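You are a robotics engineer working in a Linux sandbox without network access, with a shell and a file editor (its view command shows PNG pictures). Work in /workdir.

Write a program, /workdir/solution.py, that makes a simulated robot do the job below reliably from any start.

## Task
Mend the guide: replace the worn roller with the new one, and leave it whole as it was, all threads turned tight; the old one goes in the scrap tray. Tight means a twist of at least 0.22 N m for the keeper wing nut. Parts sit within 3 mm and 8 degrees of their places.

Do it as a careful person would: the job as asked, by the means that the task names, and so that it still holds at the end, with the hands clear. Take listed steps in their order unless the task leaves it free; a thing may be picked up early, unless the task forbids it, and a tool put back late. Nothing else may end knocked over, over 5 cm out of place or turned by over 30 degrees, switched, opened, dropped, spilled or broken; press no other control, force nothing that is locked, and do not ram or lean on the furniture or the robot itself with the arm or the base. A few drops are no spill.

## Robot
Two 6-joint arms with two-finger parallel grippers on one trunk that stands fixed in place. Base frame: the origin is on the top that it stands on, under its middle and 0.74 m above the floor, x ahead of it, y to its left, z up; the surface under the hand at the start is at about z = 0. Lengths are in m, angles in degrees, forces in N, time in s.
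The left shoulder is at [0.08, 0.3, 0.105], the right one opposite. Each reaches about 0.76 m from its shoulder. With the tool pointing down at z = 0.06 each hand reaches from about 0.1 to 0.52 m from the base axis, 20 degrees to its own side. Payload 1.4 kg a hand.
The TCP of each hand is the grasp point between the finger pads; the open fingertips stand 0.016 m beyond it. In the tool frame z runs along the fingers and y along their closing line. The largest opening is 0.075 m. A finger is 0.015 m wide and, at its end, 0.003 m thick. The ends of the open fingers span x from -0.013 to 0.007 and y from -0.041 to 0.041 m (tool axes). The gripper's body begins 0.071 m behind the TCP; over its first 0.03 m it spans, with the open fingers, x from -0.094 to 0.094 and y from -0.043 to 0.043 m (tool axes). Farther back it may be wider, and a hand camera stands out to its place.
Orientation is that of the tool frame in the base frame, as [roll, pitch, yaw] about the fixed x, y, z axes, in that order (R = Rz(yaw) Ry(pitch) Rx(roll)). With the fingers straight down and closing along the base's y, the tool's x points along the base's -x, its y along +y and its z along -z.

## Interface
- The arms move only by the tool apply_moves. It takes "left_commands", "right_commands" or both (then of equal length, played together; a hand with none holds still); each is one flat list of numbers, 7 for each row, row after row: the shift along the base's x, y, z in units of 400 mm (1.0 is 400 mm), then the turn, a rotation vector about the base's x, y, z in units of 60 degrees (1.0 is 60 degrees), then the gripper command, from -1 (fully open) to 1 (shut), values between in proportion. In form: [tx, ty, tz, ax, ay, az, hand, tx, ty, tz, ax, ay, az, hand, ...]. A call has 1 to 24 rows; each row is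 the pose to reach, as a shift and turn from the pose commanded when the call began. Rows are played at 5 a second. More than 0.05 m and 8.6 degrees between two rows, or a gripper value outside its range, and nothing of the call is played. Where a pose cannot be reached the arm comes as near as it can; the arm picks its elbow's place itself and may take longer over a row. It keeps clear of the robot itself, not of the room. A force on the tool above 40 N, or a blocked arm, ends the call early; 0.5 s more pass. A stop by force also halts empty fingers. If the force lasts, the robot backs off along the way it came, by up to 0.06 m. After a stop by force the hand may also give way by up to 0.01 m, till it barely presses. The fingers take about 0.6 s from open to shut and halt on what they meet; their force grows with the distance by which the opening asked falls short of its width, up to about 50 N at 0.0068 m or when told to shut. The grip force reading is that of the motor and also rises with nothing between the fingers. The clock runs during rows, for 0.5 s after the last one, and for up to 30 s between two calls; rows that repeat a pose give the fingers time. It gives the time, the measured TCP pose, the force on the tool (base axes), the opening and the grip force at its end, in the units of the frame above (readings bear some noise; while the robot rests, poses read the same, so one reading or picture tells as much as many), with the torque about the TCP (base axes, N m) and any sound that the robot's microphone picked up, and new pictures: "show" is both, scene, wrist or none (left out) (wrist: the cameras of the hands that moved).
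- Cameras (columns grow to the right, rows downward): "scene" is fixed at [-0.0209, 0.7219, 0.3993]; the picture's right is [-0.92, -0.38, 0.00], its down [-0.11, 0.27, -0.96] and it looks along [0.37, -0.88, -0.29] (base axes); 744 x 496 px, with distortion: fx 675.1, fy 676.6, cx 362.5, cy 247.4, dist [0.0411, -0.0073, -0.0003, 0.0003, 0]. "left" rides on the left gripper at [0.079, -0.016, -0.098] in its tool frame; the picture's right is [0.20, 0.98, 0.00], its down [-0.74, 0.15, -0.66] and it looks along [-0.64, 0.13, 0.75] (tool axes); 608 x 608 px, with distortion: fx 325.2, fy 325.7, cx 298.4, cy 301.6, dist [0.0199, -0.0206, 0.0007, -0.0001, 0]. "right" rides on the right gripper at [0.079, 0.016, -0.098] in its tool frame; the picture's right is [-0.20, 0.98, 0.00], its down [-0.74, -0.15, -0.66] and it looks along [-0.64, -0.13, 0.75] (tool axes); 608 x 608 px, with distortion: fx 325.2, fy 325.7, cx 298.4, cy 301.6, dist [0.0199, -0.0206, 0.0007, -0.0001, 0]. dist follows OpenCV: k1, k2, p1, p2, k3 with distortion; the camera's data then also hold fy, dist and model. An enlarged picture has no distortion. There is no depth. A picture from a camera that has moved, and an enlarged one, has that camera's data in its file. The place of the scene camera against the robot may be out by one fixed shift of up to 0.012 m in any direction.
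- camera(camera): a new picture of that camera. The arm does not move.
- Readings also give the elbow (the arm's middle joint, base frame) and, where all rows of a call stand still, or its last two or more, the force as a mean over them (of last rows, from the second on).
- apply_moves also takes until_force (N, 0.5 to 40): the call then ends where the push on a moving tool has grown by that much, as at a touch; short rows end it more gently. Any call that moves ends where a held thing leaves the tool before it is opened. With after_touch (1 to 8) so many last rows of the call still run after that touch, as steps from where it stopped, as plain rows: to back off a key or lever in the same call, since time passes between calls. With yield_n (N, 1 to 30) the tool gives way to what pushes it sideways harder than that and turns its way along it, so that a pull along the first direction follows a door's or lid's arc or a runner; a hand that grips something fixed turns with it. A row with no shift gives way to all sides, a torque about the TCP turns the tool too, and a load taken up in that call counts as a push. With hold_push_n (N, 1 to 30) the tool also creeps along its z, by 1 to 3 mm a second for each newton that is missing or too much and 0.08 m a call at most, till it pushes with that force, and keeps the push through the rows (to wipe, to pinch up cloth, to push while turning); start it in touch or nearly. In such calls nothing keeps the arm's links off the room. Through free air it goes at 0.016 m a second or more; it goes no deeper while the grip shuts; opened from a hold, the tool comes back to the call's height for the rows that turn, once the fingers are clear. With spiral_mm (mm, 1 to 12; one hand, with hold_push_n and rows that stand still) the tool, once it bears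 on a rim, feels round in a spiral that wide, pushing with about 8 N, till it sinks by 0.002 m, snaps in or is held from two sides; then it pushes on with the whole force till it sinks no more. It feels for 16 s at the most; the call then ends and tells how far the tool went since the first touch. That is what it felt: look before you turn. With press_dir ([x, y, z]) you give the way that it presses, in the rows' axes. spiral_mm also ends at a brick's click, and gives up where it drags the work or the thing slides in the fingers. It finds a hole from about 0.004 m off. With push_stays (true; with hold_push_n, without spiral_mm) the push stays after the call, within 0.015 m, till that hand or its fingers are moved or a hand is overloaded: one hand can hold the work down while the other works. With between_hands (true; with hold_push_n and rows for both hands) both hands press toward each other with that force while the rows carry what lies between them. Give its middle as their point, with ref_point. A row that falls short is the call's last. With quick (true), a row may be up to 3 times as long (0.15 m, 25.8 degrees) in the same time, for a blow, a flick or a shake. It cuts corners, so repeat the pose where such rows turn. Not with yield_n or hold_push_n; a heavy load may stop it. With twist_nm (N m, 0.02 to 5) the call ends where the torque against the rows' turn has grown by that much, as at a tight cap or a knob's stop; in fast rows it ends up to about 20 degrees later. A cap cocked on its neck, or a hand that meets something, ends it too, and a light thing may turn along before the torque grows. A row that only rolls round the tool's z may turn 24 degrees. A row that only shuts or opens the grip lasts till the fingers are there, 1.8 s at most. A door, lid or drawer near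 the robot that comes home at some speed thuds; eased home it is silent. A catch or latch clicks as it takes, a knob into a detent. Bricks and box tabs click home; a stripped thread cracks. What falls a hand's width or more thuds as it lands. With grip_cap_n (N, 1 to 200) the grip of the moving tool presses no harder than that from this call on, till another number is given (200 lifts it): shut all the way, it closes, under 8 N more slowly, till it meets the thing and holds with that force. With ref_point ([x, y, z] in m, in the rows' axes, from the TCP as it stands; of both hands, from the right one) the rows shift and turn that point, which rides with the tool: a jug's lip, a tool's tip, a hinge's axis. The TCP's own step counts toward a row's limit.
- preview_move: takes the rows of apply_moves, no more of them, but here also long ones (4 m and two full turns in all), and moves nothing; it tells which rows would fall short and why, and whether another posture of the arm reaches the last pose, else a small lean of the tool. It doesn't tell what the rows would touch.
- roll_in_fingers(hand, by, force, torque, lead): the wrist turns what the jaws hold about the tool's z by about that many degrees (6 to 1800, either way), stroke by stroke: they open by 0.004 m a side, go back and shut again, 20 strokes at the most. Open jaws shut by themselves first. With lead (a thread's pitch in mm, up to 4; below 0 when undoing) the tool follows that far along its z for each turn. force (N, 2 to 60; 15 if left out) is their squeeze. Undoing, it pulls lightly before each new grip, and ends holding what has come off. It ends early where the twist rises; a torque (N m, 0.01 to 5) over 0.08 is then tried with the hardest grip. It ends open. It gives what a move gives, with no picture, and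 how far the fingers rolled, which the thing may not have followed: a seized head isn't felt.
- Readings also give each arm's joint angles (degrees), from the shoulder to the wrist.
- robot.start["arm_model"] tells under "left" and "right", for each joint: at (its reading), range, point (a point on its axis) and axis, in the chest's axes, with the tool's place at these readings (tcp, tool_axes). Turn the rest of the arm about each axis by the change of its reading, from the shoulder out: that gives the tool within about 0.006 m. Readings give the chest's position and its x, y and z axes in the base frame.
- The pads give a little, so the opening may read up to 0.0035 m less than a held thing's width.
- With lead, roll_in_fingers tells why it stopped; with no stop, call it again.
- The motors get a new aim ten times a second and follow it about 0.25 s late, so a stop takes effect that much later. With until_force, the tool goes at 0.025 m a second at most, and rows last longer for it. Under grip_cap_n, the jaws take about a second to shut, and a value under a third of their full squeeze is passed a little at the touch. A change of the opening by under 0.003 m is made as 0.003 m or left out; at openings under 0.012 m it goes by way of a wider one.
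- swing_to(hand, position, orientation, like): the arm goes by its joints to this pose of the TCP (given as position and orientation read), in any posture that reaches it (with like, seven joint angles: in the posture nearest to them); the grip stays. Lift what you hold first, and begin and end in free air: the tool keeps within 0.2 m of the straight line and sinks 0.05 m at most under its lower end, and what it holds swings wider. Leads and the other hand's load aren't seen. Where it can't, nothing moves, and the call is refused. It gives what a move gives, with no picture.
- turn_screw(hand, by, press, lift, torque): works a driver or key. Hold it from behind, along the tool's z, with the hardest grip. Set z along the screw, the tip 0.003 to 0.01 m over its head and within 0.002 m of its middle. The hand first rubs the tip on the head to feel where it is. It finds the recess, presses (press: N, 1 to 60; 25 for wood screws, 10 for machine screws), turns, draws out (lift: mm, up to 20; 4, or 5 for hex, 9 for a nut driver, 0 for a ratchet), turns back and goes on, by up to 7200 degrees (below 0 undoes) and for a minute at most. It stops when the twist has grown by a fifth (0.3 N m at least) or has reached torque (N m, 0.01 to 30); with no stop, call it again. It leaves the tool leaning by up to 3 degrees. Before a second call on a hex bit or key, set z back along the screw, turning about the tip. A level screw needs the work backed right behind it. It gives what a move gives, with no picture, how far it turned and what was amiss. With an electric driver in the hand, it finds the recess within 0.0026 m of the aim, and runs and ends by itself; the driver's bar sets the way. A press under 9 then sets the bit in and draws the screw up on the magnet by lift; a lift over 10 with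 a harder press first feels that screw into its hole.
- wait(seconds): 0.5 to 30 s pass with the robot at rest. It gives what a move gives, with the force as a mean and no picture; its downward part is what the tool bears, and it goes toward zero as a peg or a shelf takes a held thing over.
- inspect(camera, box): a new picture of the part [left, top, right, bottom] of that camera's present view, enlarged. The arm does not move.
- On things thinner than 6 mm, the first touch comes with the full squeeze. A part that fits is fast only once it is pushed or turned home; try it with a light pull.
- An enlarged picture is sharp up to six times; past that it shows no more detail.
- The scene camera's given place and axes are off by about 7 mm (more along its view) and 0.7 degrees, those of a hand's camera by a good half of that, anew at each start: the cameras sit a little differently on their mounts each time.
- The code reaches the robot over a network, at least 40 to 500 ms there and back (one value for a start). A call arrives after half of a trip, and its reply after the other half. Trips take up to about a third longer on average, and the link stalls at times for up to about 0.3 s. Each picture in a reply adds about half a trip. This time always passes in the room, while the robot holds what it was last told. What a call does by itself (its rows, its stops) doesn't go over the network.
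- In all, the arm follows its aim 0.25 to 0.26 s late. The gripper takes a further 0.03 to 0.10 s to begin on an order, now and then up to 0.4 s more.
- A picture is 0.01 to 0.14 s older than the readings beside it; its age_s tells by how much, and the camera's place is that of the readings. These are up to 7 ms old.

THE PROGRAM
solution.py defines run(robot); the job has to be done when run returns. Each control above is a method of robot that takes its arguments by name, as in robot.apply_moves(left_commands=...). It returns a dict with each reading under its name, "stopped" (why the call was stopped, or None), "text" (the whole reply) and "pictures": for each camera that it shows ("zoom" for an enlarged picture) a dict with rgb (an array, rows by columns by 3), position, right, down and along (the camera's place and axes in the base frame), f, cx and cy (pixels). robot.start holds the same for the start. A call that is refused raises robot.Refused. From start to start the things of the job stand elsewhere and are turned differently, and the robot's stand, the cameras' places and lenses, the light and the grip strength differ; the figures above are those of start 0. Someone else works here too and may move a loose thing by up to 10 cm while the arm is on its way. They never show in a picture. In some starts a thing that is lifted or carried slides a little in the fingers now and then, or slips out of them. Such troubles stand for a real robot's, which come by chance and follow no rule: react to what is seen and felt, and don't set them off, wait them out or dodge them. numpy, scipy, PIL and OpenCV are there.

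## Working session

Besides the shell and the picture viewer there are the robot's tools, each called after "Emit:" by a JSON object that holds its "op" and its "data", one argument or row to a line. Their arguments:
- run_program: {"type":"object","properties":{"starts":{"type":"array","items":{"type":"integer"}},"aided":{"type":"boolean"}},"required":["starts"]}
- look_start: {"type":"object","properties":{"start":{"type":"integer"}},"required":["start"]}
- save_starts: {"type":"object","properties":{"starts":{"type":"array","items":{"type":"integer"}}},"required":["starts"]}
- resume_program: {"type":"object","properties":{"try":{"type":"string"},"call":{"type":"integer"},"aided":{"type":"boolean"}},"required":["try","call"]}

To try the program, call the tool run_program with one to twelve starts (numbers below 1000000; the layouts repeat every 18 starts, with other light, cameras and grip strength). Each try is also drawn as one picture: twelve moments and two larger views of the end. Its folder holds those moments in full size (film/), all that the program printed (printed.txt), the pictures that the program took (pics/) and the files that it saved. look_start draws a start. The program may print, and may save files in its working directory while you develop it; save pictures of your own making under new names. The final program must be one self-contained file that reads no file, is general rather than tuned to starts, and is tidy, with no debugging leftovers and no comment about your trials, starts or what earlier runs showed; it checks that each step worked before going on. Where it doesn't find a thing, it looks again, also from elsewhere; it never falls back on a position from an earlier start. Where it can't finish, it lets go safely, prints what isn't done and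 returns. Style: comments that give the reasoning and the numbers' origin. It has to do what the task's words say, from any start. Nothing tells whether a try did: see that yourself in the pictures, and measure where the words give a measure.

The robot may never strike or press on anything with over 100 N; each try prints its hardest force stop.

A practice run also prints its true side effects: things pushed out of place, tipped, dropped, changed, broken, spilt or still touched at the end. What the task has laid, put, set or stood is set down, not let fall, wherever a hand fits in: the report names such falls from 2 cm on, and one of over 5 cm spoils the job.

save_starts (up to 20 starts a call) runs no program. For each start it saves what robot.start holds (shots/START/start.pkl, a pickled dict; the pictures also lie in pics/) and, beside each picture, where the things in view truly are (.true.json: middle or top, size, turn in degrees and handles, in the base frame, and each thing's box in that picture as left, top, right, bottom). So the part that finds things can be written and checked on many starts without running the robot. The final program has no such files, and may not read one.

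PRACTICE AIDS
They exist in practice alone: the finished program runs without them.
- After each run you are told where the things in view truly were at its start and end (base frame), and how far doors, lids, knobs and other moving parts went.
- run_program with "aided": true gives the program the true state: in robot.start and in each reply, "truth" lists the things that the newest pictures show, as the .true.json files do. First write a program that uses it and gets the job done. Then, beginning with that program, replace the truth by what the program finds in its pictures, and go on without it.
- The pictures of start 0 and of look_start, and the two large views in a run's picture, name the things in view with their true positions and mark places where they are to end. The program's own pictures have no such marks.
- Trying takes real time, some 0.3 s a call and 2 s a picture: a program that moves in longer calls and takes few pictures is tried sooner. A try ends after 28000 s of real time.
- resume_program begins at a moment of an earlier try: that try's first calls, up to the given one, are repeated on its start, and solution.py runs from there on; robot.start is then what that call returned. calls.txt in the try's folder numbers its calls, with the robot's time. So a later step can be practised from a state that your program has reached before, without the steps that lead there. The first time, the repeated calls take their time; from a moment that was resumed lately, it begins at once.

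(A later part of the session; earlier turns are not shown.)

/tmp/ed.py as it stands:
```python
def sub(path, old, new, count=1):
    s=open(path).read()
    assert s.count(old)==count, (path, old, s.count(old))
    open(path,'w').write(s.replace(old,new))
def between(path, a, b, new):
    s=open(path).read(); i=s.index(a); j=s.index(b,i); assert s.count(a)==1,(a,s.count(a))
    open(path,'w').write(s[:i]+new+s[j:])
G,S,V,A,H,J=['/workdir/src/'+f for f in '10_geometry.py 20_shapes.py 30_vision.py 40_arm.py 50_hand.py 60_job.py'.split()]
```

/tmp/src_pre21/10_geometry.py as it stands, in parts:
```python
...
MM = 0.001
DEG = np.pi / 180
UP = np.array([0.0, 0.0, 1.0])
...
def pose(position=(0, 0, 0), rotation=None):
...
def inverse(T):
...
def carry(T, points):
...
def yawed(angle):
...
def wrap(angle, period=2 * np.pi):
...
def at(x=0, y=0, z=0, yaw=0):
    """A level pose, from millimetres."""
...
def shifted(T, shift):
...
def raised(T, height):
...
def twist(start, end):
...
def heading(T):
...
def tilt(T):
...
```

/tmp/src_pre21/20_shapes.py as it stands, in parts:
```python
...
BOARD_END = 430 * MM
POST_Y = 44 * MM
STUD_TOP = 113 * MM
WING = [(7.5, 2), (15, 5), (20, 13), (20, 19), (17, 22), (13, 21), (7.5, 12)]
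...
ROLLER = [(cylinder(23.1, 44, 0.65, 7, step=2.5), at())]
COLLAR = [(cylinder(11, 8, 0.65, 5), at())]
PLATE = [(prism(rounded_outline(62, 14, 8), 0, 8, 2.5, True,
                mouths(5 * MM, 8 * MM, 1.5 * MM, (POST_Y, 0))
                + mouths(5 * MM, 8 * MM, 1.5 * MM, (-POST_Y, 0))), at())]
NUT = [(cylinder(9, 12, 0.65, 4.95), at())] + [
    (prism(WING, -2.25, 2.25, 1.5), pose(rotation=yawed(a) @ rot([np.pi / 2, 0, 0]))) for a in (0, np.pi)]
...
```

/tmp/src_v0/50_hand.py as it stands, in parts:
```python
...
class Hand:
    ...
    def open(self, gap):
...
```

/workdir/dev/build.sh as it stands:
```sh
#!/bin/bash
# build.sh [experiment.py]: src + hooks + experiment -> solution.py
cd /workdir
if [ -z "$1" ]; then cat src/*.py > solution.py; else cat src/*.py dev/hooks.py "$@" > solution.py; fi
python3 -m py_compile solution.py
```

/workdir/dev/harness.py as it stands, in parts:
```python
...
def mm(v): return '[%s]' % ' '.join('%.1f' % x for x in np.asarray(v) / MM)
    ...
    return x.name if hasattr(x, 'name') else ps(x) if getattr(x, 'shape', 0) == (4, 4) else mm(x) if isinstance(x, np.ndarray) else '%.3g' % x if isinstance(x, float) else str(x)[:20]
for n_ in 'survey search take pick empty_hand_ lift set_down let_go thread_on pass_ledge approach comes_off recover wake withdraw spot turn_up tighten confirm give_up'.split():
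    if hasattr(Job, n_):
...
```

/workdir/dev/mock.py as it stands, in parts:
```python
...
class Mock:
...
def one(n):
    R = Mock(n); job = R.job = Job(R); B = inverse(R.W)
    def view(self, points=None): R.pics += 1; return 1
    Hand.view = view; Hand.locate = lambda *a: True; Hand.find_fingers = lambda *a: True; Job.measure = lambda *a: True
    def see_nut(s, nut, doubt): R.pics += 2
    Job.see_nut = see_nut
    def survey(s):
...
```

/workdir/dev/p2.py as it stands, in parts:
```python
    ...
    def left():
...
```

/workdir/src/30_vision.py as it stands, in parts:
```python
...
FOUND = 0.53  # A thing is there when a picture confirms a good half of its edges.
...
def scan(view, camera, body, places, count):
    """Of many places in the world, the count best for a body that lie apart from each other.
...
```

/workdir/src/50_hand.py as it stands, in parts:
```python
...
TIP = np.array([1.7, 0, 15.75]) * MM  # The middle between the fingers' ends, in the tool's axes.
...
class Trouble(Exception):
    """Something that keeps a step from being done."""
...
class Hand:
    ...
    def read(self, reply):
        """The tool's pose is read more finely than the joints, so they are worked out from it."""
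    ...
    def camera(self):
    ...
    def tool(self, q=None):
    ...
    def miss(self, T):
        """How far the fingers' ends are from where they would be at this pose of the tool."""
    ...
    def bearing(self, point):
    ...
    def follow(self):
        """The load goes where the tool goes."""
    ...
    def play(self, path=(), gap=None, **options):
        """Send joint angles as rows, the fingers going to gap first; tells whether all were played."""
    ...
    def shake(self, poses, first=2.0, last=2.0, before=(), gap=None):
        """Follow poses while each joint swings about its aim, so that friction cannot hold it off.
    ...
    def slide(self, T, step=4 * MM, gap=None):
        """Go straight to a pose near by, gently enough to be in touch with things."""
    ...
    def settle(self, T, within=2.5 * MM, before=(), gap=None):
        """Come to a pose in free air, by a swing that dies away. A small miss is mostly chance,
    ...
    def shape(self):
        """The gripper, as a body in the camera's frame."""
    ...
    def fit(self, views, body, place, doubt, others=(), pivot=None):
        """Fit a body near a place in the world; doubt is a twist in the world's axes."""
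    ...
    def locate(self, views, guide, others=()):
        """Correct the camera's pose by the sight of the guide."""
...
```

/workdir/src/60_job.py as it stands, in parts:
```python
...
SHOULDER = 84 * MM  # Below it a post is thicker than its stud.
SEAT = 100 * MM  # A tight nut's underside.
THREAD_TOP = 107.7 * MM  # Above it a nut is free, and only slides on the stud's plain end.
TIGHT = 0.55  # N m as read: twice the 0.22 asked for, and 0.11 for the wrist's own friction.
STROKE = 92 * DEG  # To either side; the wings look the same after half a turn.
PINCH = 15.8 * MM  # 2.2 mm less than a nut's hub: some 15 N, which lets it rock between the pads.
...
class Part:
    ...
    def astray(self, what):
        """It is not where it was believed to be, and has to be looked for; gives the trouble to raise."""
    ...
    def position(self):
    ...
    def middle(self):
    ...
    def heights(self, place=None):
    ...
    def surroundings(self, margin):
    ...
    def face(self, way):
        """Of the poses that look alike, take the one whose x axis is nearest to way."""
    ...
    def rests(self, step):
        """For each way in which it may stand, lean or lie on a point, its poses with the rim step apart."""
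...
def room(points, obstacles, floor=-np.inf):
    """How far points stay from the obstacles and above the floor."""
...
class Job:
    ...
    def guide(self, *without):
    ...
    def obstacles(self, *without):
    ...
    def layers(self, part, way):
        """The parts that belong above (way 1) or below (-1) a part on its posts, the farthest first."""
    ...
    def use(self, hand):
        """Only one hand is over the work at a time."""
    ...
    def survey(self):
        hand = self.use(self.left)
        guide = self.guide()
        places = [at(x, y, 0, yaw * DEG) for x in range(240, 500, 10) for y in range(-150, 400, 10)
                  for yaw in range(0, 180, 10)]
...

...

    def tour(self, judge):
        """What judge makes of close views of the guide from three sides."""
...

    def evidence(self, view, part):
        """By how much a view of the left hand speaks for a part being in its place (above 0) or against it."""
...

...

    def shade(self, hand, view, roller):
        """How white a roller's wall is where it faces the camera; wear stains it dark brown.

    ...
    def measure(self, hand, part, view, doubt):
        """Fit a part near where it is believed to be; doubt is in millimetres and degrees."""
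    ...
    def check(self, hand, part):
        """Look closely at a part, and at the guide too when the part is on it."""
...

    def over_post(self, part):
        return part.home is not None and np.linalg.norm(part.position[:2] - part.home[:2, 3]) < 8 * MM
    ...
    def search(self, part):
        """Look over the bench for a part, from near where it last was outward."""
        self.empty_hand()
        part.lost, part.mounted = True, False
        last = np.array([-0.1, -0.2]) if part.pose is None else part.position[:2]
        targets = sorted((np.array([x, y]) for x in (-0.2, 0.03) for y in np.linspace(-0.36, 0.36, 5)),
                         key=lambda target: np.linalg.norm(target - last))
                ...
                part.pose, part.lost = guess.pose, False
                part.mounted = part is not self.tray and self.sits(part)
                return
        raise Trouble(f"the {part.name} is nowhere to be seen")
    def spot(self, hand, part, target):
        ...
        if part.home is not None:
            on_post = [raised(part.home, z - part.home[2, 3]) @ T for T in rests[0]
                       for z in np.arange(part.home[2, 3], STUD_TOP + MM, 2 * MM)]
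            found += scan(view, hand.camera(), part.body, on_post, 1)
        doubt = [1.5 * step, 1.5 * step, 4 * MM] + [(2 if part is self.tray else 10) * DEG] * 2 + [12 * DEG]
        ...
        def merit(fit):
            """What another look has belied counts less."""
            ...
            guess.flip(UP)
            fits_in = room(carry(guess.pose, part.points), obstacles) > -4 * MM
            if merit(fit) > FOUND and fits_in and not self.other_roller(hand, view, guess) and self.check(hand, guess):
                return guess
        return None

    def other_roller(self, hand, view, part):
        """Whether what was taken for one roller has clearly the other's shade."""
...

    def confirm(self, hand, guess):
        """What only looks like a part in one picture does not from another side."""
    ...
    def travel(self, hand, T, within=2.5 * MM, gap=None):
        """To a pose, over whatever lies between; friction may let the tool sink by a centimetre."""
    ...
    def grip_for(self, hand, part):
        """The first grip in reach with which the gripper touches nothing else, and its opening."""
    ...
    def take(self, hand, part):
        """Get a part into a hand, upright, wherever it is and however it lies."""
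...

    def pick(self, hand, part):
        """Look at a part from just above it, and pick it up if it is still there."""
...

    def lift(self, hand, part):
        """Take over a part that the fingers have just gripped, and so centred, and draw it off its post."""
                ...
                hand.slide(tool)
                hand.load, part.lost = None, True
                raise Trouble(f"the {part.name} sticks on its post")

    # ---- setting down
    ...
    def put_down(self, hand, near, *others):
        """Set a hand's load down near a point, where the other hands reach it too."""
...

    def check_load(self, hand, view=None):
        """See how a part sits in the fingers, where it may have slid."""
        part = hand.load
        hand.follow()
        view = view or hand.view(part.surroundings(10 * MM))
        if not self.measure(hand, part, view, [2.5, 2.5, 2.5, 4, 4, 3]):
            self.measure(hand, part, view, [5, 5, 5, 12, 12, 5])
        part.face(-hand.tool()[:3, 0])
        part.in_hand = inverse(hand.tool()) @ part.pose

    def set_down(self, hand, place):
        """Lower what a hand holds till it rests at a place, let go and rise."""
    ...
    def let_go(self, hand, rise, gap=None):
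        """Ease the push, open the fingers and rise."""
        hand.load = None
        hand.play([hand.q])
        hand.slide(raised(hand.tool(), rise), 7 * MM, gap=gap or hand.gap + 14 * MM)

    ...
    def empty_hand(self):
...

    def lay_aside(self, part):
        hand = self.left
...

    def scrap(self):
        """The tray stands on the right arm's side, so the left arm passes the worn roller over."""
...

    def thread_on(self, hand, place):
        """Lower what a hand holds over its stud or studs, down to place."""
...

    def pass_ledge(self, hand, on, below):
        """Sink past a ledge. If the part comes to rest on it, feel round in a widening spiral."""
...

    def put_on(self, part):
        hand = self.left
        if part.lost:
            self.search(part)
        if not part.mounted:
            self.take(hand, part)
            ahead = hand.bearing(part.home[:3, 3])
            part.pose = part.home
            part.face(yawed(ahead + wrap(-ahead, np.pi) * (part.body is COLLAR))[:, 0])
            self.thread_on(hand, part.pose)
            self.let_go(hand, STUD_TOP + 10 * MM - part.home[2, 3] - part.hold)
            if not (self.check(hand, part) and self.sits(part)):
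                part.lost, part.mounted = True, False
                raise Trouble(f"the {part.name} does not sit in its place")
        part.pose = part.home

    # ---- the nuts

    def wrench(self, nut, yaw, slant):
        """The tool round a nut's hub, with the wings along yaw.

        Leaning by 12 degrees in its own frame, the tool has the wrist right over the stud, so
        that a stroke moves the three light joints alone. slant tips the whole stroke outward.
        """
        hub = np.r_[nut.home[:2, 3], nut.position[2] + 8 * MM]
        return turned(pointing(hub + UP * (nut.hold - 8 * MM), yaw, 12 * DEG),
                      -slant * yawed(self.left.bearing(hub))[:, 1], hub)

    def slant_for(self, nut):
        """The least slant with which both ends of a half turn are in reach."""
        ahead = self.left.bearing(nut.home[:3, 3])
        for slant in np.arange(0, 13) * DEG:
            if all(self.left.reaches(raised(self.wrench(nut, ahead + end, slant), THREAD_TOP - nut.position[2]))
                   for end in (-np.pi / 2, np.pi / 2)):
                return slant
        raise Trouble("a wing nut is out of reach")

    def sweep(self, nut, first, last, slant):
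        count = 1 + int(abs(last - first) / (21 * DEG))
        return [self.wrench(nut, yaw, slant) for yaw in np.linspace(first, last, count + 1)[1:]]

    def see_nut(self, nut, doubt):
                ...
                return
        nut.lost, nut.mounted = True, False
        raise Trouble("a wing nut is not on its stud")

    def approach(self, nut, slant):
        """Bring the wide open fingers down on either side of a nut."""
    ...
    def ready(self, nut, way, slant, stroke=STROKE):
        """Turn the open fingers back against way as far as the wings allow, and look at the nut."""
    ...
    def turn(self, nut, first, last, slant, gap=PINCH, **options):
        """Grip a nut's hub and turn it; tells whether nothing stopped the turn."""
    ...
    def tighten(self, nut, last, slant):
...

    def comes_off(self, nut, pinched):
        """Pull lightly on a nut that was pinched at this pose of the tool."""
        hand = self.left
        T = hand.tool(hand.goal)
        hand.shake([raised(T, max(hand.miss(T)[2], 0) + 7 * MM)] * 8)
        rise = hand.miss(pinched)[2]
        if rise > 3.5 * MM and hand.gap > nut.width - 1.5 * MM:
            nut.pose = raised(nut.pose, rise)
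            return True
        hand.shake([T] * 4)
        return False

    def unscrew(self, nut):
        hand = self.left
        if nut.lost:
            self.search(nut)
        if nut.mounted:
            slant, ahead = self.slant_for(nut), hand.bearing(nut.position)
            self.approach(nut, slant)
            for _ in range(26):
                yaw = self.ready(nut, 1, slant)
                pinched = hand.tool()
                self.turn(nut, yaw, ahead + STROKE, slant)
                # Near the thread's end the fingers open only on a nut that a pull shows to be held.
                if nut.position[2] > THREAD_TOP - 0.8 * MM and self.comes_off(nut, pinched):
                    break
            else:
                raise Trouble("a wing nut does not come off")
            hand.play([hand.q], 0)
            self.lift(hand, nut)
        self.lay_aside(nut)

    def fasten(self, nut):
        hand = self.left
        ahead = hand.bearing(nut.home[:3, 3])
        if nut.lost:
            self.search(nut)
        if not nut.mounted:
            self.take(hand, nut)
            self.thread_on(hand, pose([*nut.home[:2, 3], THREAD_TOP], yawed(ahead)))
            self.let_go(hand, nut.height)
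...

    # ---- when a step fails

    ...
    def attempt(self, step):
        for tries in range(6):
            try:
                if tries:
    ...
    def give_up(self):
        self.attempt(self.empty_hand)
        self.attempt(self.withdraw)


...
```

```bash
cd /workdir; python3 - <<'E'
exec(open('/tmp/ed.py').read())
between(J,'''    def evidence(self, view, part):''','''    def shade(self, hand, view, roller):''','''    def evidence(self, parts, view):
        """How far a view of the left hand speaks for each part being in its place (above 0) or against it."""
        doubt = np.repeat([MM, DEG], 3)
        fits = [self.left.fit([view], part.body, part.home, doubt, self.obstacles(part)) for part in parts]
        return [(fit.score - FOUND) * (fit.seen > 0.15) for fit in fits]

    def roll_call(self, view=None):
        """Someone may take a loose part off its post. This is judged by one view, or else from three sides."""
        parts = [part for part in self.parts if part.mounted and part.body is not NUT]
        evidence = self.evidence(parts, view) if view else self.tour(partial(self.evidence, parts)).mean(0)
        troubles = [part.astray("is no longer in its place") for part, e in zip(parts, evidence) if e < -0.03]
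        if troubles:
            raise troubles[0]

''')
between(J,'''    def over_post(self, part):''','''        targets = sorted((np.array([x, y])''','''    def over_post(self, part, within=8 * MM):
        return part.home is not None and np.linalg.norm(part.position[:2] - part.home[:2, 3]) < within

    def sits(self, part):
        """Whether a part is in its place, to within what the camera can tell."""
        if not self.over_post(part) or tilt(part.pose) > 5 * DEG:
            return False
        return -3 * MM < part.position[2] - part.home[2, 3] < 2 * MM + (THREAD_TOP - SEAT) * (part.body is NUT)

    def search(self, part):
        """Look for a part: in its place if it last was near that, then over the bench from there outward."""
        self.empty_hand()
        part.lost, part.mounted = True, False
        last = np.array([-0.1, -0.2]) if part.pose is None else part.position[:2]
        if part.pose is not None and part.body is not NUT and self.over_post(part, 30 * MM) \\
                and self.tour(partial(self.evidence, [part])).mean() > 0:
            part.pose, part.lost, part.mounted = part.home, False, True
            return
''')
sub(J,"                part.mounted = part is not self.tray and self.sits(part)\n","                part.mounted = self.sits(part)\n")
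between(J,'''            on_post = [raised(part.home, z - part.home[2, 3]) @ T''','''            found += scan(view, hand.camera(), part.body, on_post, 1)''','''            support = max([BASE] + [lower.heights().max() for lower in self.layers(part, -1) if lower.mounted])
            on_post = [raised(part.home, z - part.home[2, 3]) @ T for T in [at(), *rests[0]]
                       for z in np.arange(support, STUD_TOP + 2 * MM, 2 * MM)]
''')
sub(S,"POST_Y = 44 * MM\n","BASE = 22 * MM\nPOST_Y = 44 * MM\n")
between(J,'''            fits_in = room(carry(guess.pose, part.points), obstacles)''','''        return None

    def other_roller''','''            if merit(fit) > FOUND and room(carry(guess.pose, part.points), obstacles) > -4 * MM \\
                    and not self.is_another(hand, view, guess) and self.check(hand, guess):
                return guess
''')
between(J,'''    def other_roller(self, hand, view, part):''','''    def confirm(self''','''    def is_another(self, hand, view, guess):
        """Whether what was taken for a lost part is a known one, or has clearly the other roller's shade."""
        if any(not part.lost and np.linalg.norm(part.middle() - guess.middle()) < 6 * MM for part in self.parts):
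            return True
        if guess.body is not ROLLER:
            return False
        whiteness = np.interp(self.shade(hand, view, guess), self.shades, [0, 1])
        return whiteness > 0.75 if guess.name == self.worn.name else whiteness < 0.25

''')
between(J,'''    def pick(self, hand, part):''','''    def lift(self, hand, part):''','''    def above(self, part, T):
        """The tool drawn back from a grip till it clears the part and its post, along its axis unless it lies."""
        way = part.pose[:3, 2] if tilt(part.pose) < 40 * DEG else UP
        top = max(part.heights().max(), STUD_TOP * self.over_post(part))
        return shifted(T, way / way[2] * (top + 12 * MM - carry(T, TIP)[2]))

    def pick(self, hand, part):
        """Look at a part from just above it, and pick it up if it is still there."""
        grip = self.grip_for(self.use(hand), part)
        if not grip:
            raise part.astray("cannot be reached where it is")
        self.travel(hand, self.above(part, grip[0]), gap=grip[2])
        if not self.check(hand, part):
            part.lost = True
            part.missed_at.append(part.position)
            return
        again = self.grip_for(hand, part)
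        if not again or abs(twist(grip[0], again[0]) / np.repeat([8 * MM, 20 * DEG], 3)).max() > 1:
            return
        T, width, gap = again
        if np.linalg.norm(hand.miss(self.above(part, T))[:2]) > (gap - width) / 4:
            hand.slide(self.above(part, T))
        hand.slide(T, 6 * MM, gap=gap if abs(gap - hand.gap) > 3 * MM else None)
        for _ in range(2):
            if np.linalg.norm(hand.miss(T) * [0.7, 0.7, 1]) > 1.5 * MM:
                hand.shake([T] * 12, 3.3, 1)
        arrived = np.linalg.norm(hand.miss(T)) < 6 * MM
        if not (arrived and hand.play(gap=0) and width - 4.5 * MM < hand.gap < width + 2.5 * MM):
            part.missed_at.append(part.position)
            raise part.astray("is not between the fingers")
        self.lift(hand, part)

''')
sub(J,'''                hand.load, part.lost = None, True
                raise Trouble(f"the {part.name} sticks on its post")
''','''                hand.load = None
                raise part.astray("sticks on its post")
''')
between(J,'''    def check_load(self, hand, view=None):''','''    def set_down(self''','''    def check_load(self, hand, view=None):
        """See how a part sits in the fingers, where it may have slid; tells whether it was made out."""
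        part = hand.load
        hand.follow()
        view = view or hand.view(part.surroundings(10 * MM))
        seen = any(self.measure(hand, part, view, doubt) for doubt in ([2.5, 2.5, 2.5, 4, 4, 3], [5, 5, 5, 12, 12, 15]))
        part.face(-hand.tool()[:3, 0])
        part.in_hand = inverse(hand.tool()) @ part.pose
        return seen

''')
between(J,'''    def lay_aside(self, part):''','''    def scrap(self):''','''    def take_off(self, part):
        """Lay a part aside, after whatever is above it."""
        hand = self.left
        for upper in self.layers(part, 1):
            self.take_off(upper)
        for _ in range(4):
            if part.lost:
                self.search(part)
            # A part that has fallen clear of the guide may lie there till it is needed.
            if hand.load is not part and room(carry(part.pose, part.points), self.guide(part)) > 20 * MM:
                return
            if part.mounted and part.body is NUT:
                self.unscrew(part)
            self.take(hand, part)
            self.put_down(hand, np.array([-0.02, 0.2]))
        raise Trouble(f"the {part.name} does not stay where it is put")

''')
between(J,'''    def thread_on(self, hand, place):''','''    def pass_ledge(self''','''    def put_on(self, part):
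        """Put a part in its place, after whatever belongs below it. A nut is then turned tight."""
        for lower in self.layers(part, -1):
            self.put_on(lower)
        if part.lost:
            self.search(part)
        if not part.mounted:
            for upper in self.layers(part, 1):
                self.take_off(upper)
            self.take(self.left, part)
            self.thread_on(self.left, part)
        if part.body is not NUT:
            part.pose = part.home
        elif not part.tight:
            self.fasten(part)

    def audit(self):
        for nut in self.nuts:
            self.put_on(nut)
        self.roll_call()

    def thread_on(self, hand, part):
        """Lower a held part over its stud or studs as far as it goes, and let go of it."""
        yaw = hand.bearing(part.home[:3, 3])
        if part.body is PLATE or part.body is COLLAR:
            yaw += wrap(heading(part.home) - yaw, np.pi)
        end = THREAD_TOP if part.body is NUT else part.home[2, 3]
        ledges = [z for z in (STUD_TOP, SHOULDER) if z > end + 2 * MM]

        def place(z):
            return pose([*part.home[:2, 3], z], yawed(yaw))

        def tool_at(z):
            return place(z) @ inverse(part.in_hand)

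        self.travel(hand, tool_at(STUD_TOP + 9 * MM))
        for _ in range(4):
            hand.follow()
            near = part.surroundings(5 * MM)
            views = [hand.view(), hand.view(np.r_[near, near - 25 * MM * UP])]
            hand.locate(views, self.guide(), part.shape())
            self.roll_call(views[0])
            seen = self.check_load(hand, views[1])
            hand.settle(tool_at(STUD_TOP + 4 * MM), 1.2 * MM)
            if all(self.pass_ledge(hand, tool_at(ledge), tool_at(ledge - 5 * MM)) for ledge in ledges):
                hand.slide(tool_at(end - 3 * MM))
                if hand.miss(tool_at(end))[2] < 2.5 * MM:
                    part.pose, part.mounted = place(end), True
                    self.let_go(hand, max(STUD_TOP + 10 * MM - end - part.hold, part.height))
                    if part.body is not NUT and not (self.check(hand, part) and self.sits(part)):
                        raise part.astray("does not sit in its place")
                    return
            hand.slide(tool_at(STUD_TOP + 9 * MM))
            hand.settle(tool_at(STUD_TOP + 9 * MM))
            if not seen:
                break
        self.empty_hand()
        raise Trouble(f"the {part.name} does not go on as it was held")

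''')
between(J,'''    def put_on(self, part):
        hand = self.left
        if part.lost:''','''    # ---- the nuts''','')
sub(J,'''        nut.lost, nut.mounted = True, False
        raise Trouble("a wing nut is not on its stud")
''','''        raise nut.astray("is not on its stud")
''')
sub(J,'''        hand = self.use(self.left)
        ahead = hand.bearing(nut.position)
        self.travel(hand, raised(self.wrench''','''        self.empty_hand()
        hand = self.use(self.left)
        ahead = hand.bearing(nut.position)
        self.travel(hand, raised(self.wrench''')
between(J,'''    def comes_off(self, nut, pinched):''','''    # ---- when a step fails''','''    def comes_off(self, nut, pinched):
        """Pull lightly on a nut that was pinched at this pose of the tool."""
        hand = self.left
        T = hand.tool(hand.goal)
        if not hand.shake([raised(T, max(hand.miss(T)[2], 0) + 7 * MM)] * 8) or hand.gap < PINCH + 0.4 * MM:
            raise nut.astray("slipped out of the fingers")
        rise = hand.miss(pinched)[2]
        if rise > 3.5 * MM:
            nut.pose = raised(nut.pose, rise)
            return True
        hand.shake([T] * 4)
        return False

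    def unscrew(self, nut):
        """Undo a nut and lift it off. Near the thread's end the fingers open only after a pull shows it held."""
        hand, slant, nut.tight = self.left, self.slant_for(nut), False
        ahead, near_end = hand.bearing(nut.position), THREAD_TOP - 0.8 * MM
        self.approach(nut, slant)
        for stroke in range(26):
            yaw = self.ready(nut, 1, slant)
            pinched = hand.tool()
            if stroke == 0 and nut.position[2] > near_end:
                hand.play(gap=PINCH)  # It may be free already.
            elif not self.turn(nut, yaw, ahead + STROKE, slant, twist_nm=4 * TIGHT / 2):
                raise nut.astray("does not turn in the fingers")
            if nut.position[2] > near_end and self.comes_off(nut, pinched):
                hand.play([hand.q], 0)
                return self.lift(hand, nut)
        raise Trouble("a wing nut does not come off")

    def fasten(self, nut):
        """Run a nut down its stud and turn it tight."""
        hand, slant = self.left, self.slant_for(nut)
        ahead = hand.bearing(nut.position)
        self.approach(nut, slant)
        for _ in range(32):
            # Under a tight twist the hub slips till the wings bear on the pads, which takes a longer stroke.
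            stroke = STROKE + 10 * DEG * (nut.position[2] < SEAT + 0.6 * MM)
            yaw = self.ready(nut, -1, slant, stroke)
            # A stroke takes the nut down by 0.6 mm, and its height is known to about 0.5 mm.
            runs = nut.position[2] > SEAT + 1.1 * MM and self.turn(nut, yaw, ahead - stroke, slant, twist_nm=0.3)
            if not runs and self.tighten(nut, ahead - stroke, slant):
                break
        else:
            raise Trouble("a wing nut does not get tight")
        self.let_go(hand, nut.height + 5 * MM, 40 * MM)
        self.see_nut(nut, 1 * MM)
        nut.tight = nut.position[2] < SEAT + 1.5 * MM
        if not nut.tight:
            self.take_off(nut)
            raise Trouble("a wing nut bound above its seat")

''')
sub(J,"twist_nm=4 * TIGHT / 2","twist_nm=2 * TIGHT")
sub(J,"        for tries in range(6):\n            try:","        for tries in range(8):\n            try:")
sub(J,'''        self.attempt(self.empty_hand)
        self.attempt(self.withdraw)
''','''        for step in (self.recover, self.empty_hand, self.withdraw):
            self.attempt(step)
''')
E
sed -i 's/Job.measure = lambda \*a: True/Job.measure = lambda *a: True; Job.evidence = lambda s, parts, view: [0.2] * len(parts)/' dev/mock.py
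time python3 dev/mock.py 0 1 3 8 17 2>&1 | cut -c1-330
```

```text
0 clock 1025 contact 446 calls 316 pics 189 slants [0, 0] find:24s/1000 take:137s/8 take:141s/5 take:29s/-0 take:30s/-4 take:32s/17 take:29s/20 put:78s/10 put:45s/11 put:30s/14 put:33s/15 put:33s/-4 put:31s/-3 put:162s/4 put:161s/9 see:14s/21 look:10s/28 leave:0s/1000 draw:4s/103
1 clock 1044 contact 454 calls 324 pics 192 slants [1, 7] find:24s/1000 take:137s/3 take:141s/1 take:28s/-4 take:30s/-4 take:31s/14 take:29s/20 put:76s/12 put:68s/13 put:31s/17 put:33s/14 put:32s/-4 put:30s/-4 put:162s/-1 put:161s/3 see:14s/16 look:10s/29 leave:0s/1000 draw:4s/103
3 clock 1059 contact 455 calls 327 pics 192 slants [0, 1] find:24s/1000 take:137s/6 take:141s/4 take:28s/-2 take:30s/-4 take:32s/17 take:29s/20 put:114s/17 put:45s/11 put:30s/17 put:33s/15 put:33s/-4 put:30s/-4 put:162s/5 put:161s/10 see:14s/20 look:10s/33 leave:0s/1000 draw:5s/105
8 clock 1060 contact 456 calls 327 pics 192 slants [0, 1] find:24s/1000 take:137s/6 take:141s/4 take:28s/-2 take:30s/-4 take:32s/17 take:29s/20 put:113s/17 put:45s/21 put:30s/17 put:33s/15 put:33s/-4 put:31s/-4 put:162s/5 put:161s/10 see:14s/20 look:10s/33 leave:0s/1000 draw:5s/105
17 clock 1058 contact 455 calls 328 pics 192 slants [0, 4] find:24s/1000 take:137s/5 take:141s/1 take:29s/-4 take:30s/-4 take:31s/16 take:29s/20 put:115s/17 put:45s/5 put:30s/16 put:33s/15 put:31s/-4 put:32s/-4 put:162s/1 put:161s/6 see:14s/20 look:10s/31 leave:0s/1000 draw:4s/105
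real	1m33.289s
user	1m31.823s
sys	0m0.147s
```

```bash
cd /workdir; sed -i "s/turn_up tighten confirm give_up'/turn_up tighten confirm give_up roll_call tour unscrew fasten'/" dev/harness.py; dev/build.sh dev/harness.py; cp -r src /tmp/src_021
df -h /workdir | tail -1
```

```text
/dev/vda        252G  8.7G   73G  11% /
```

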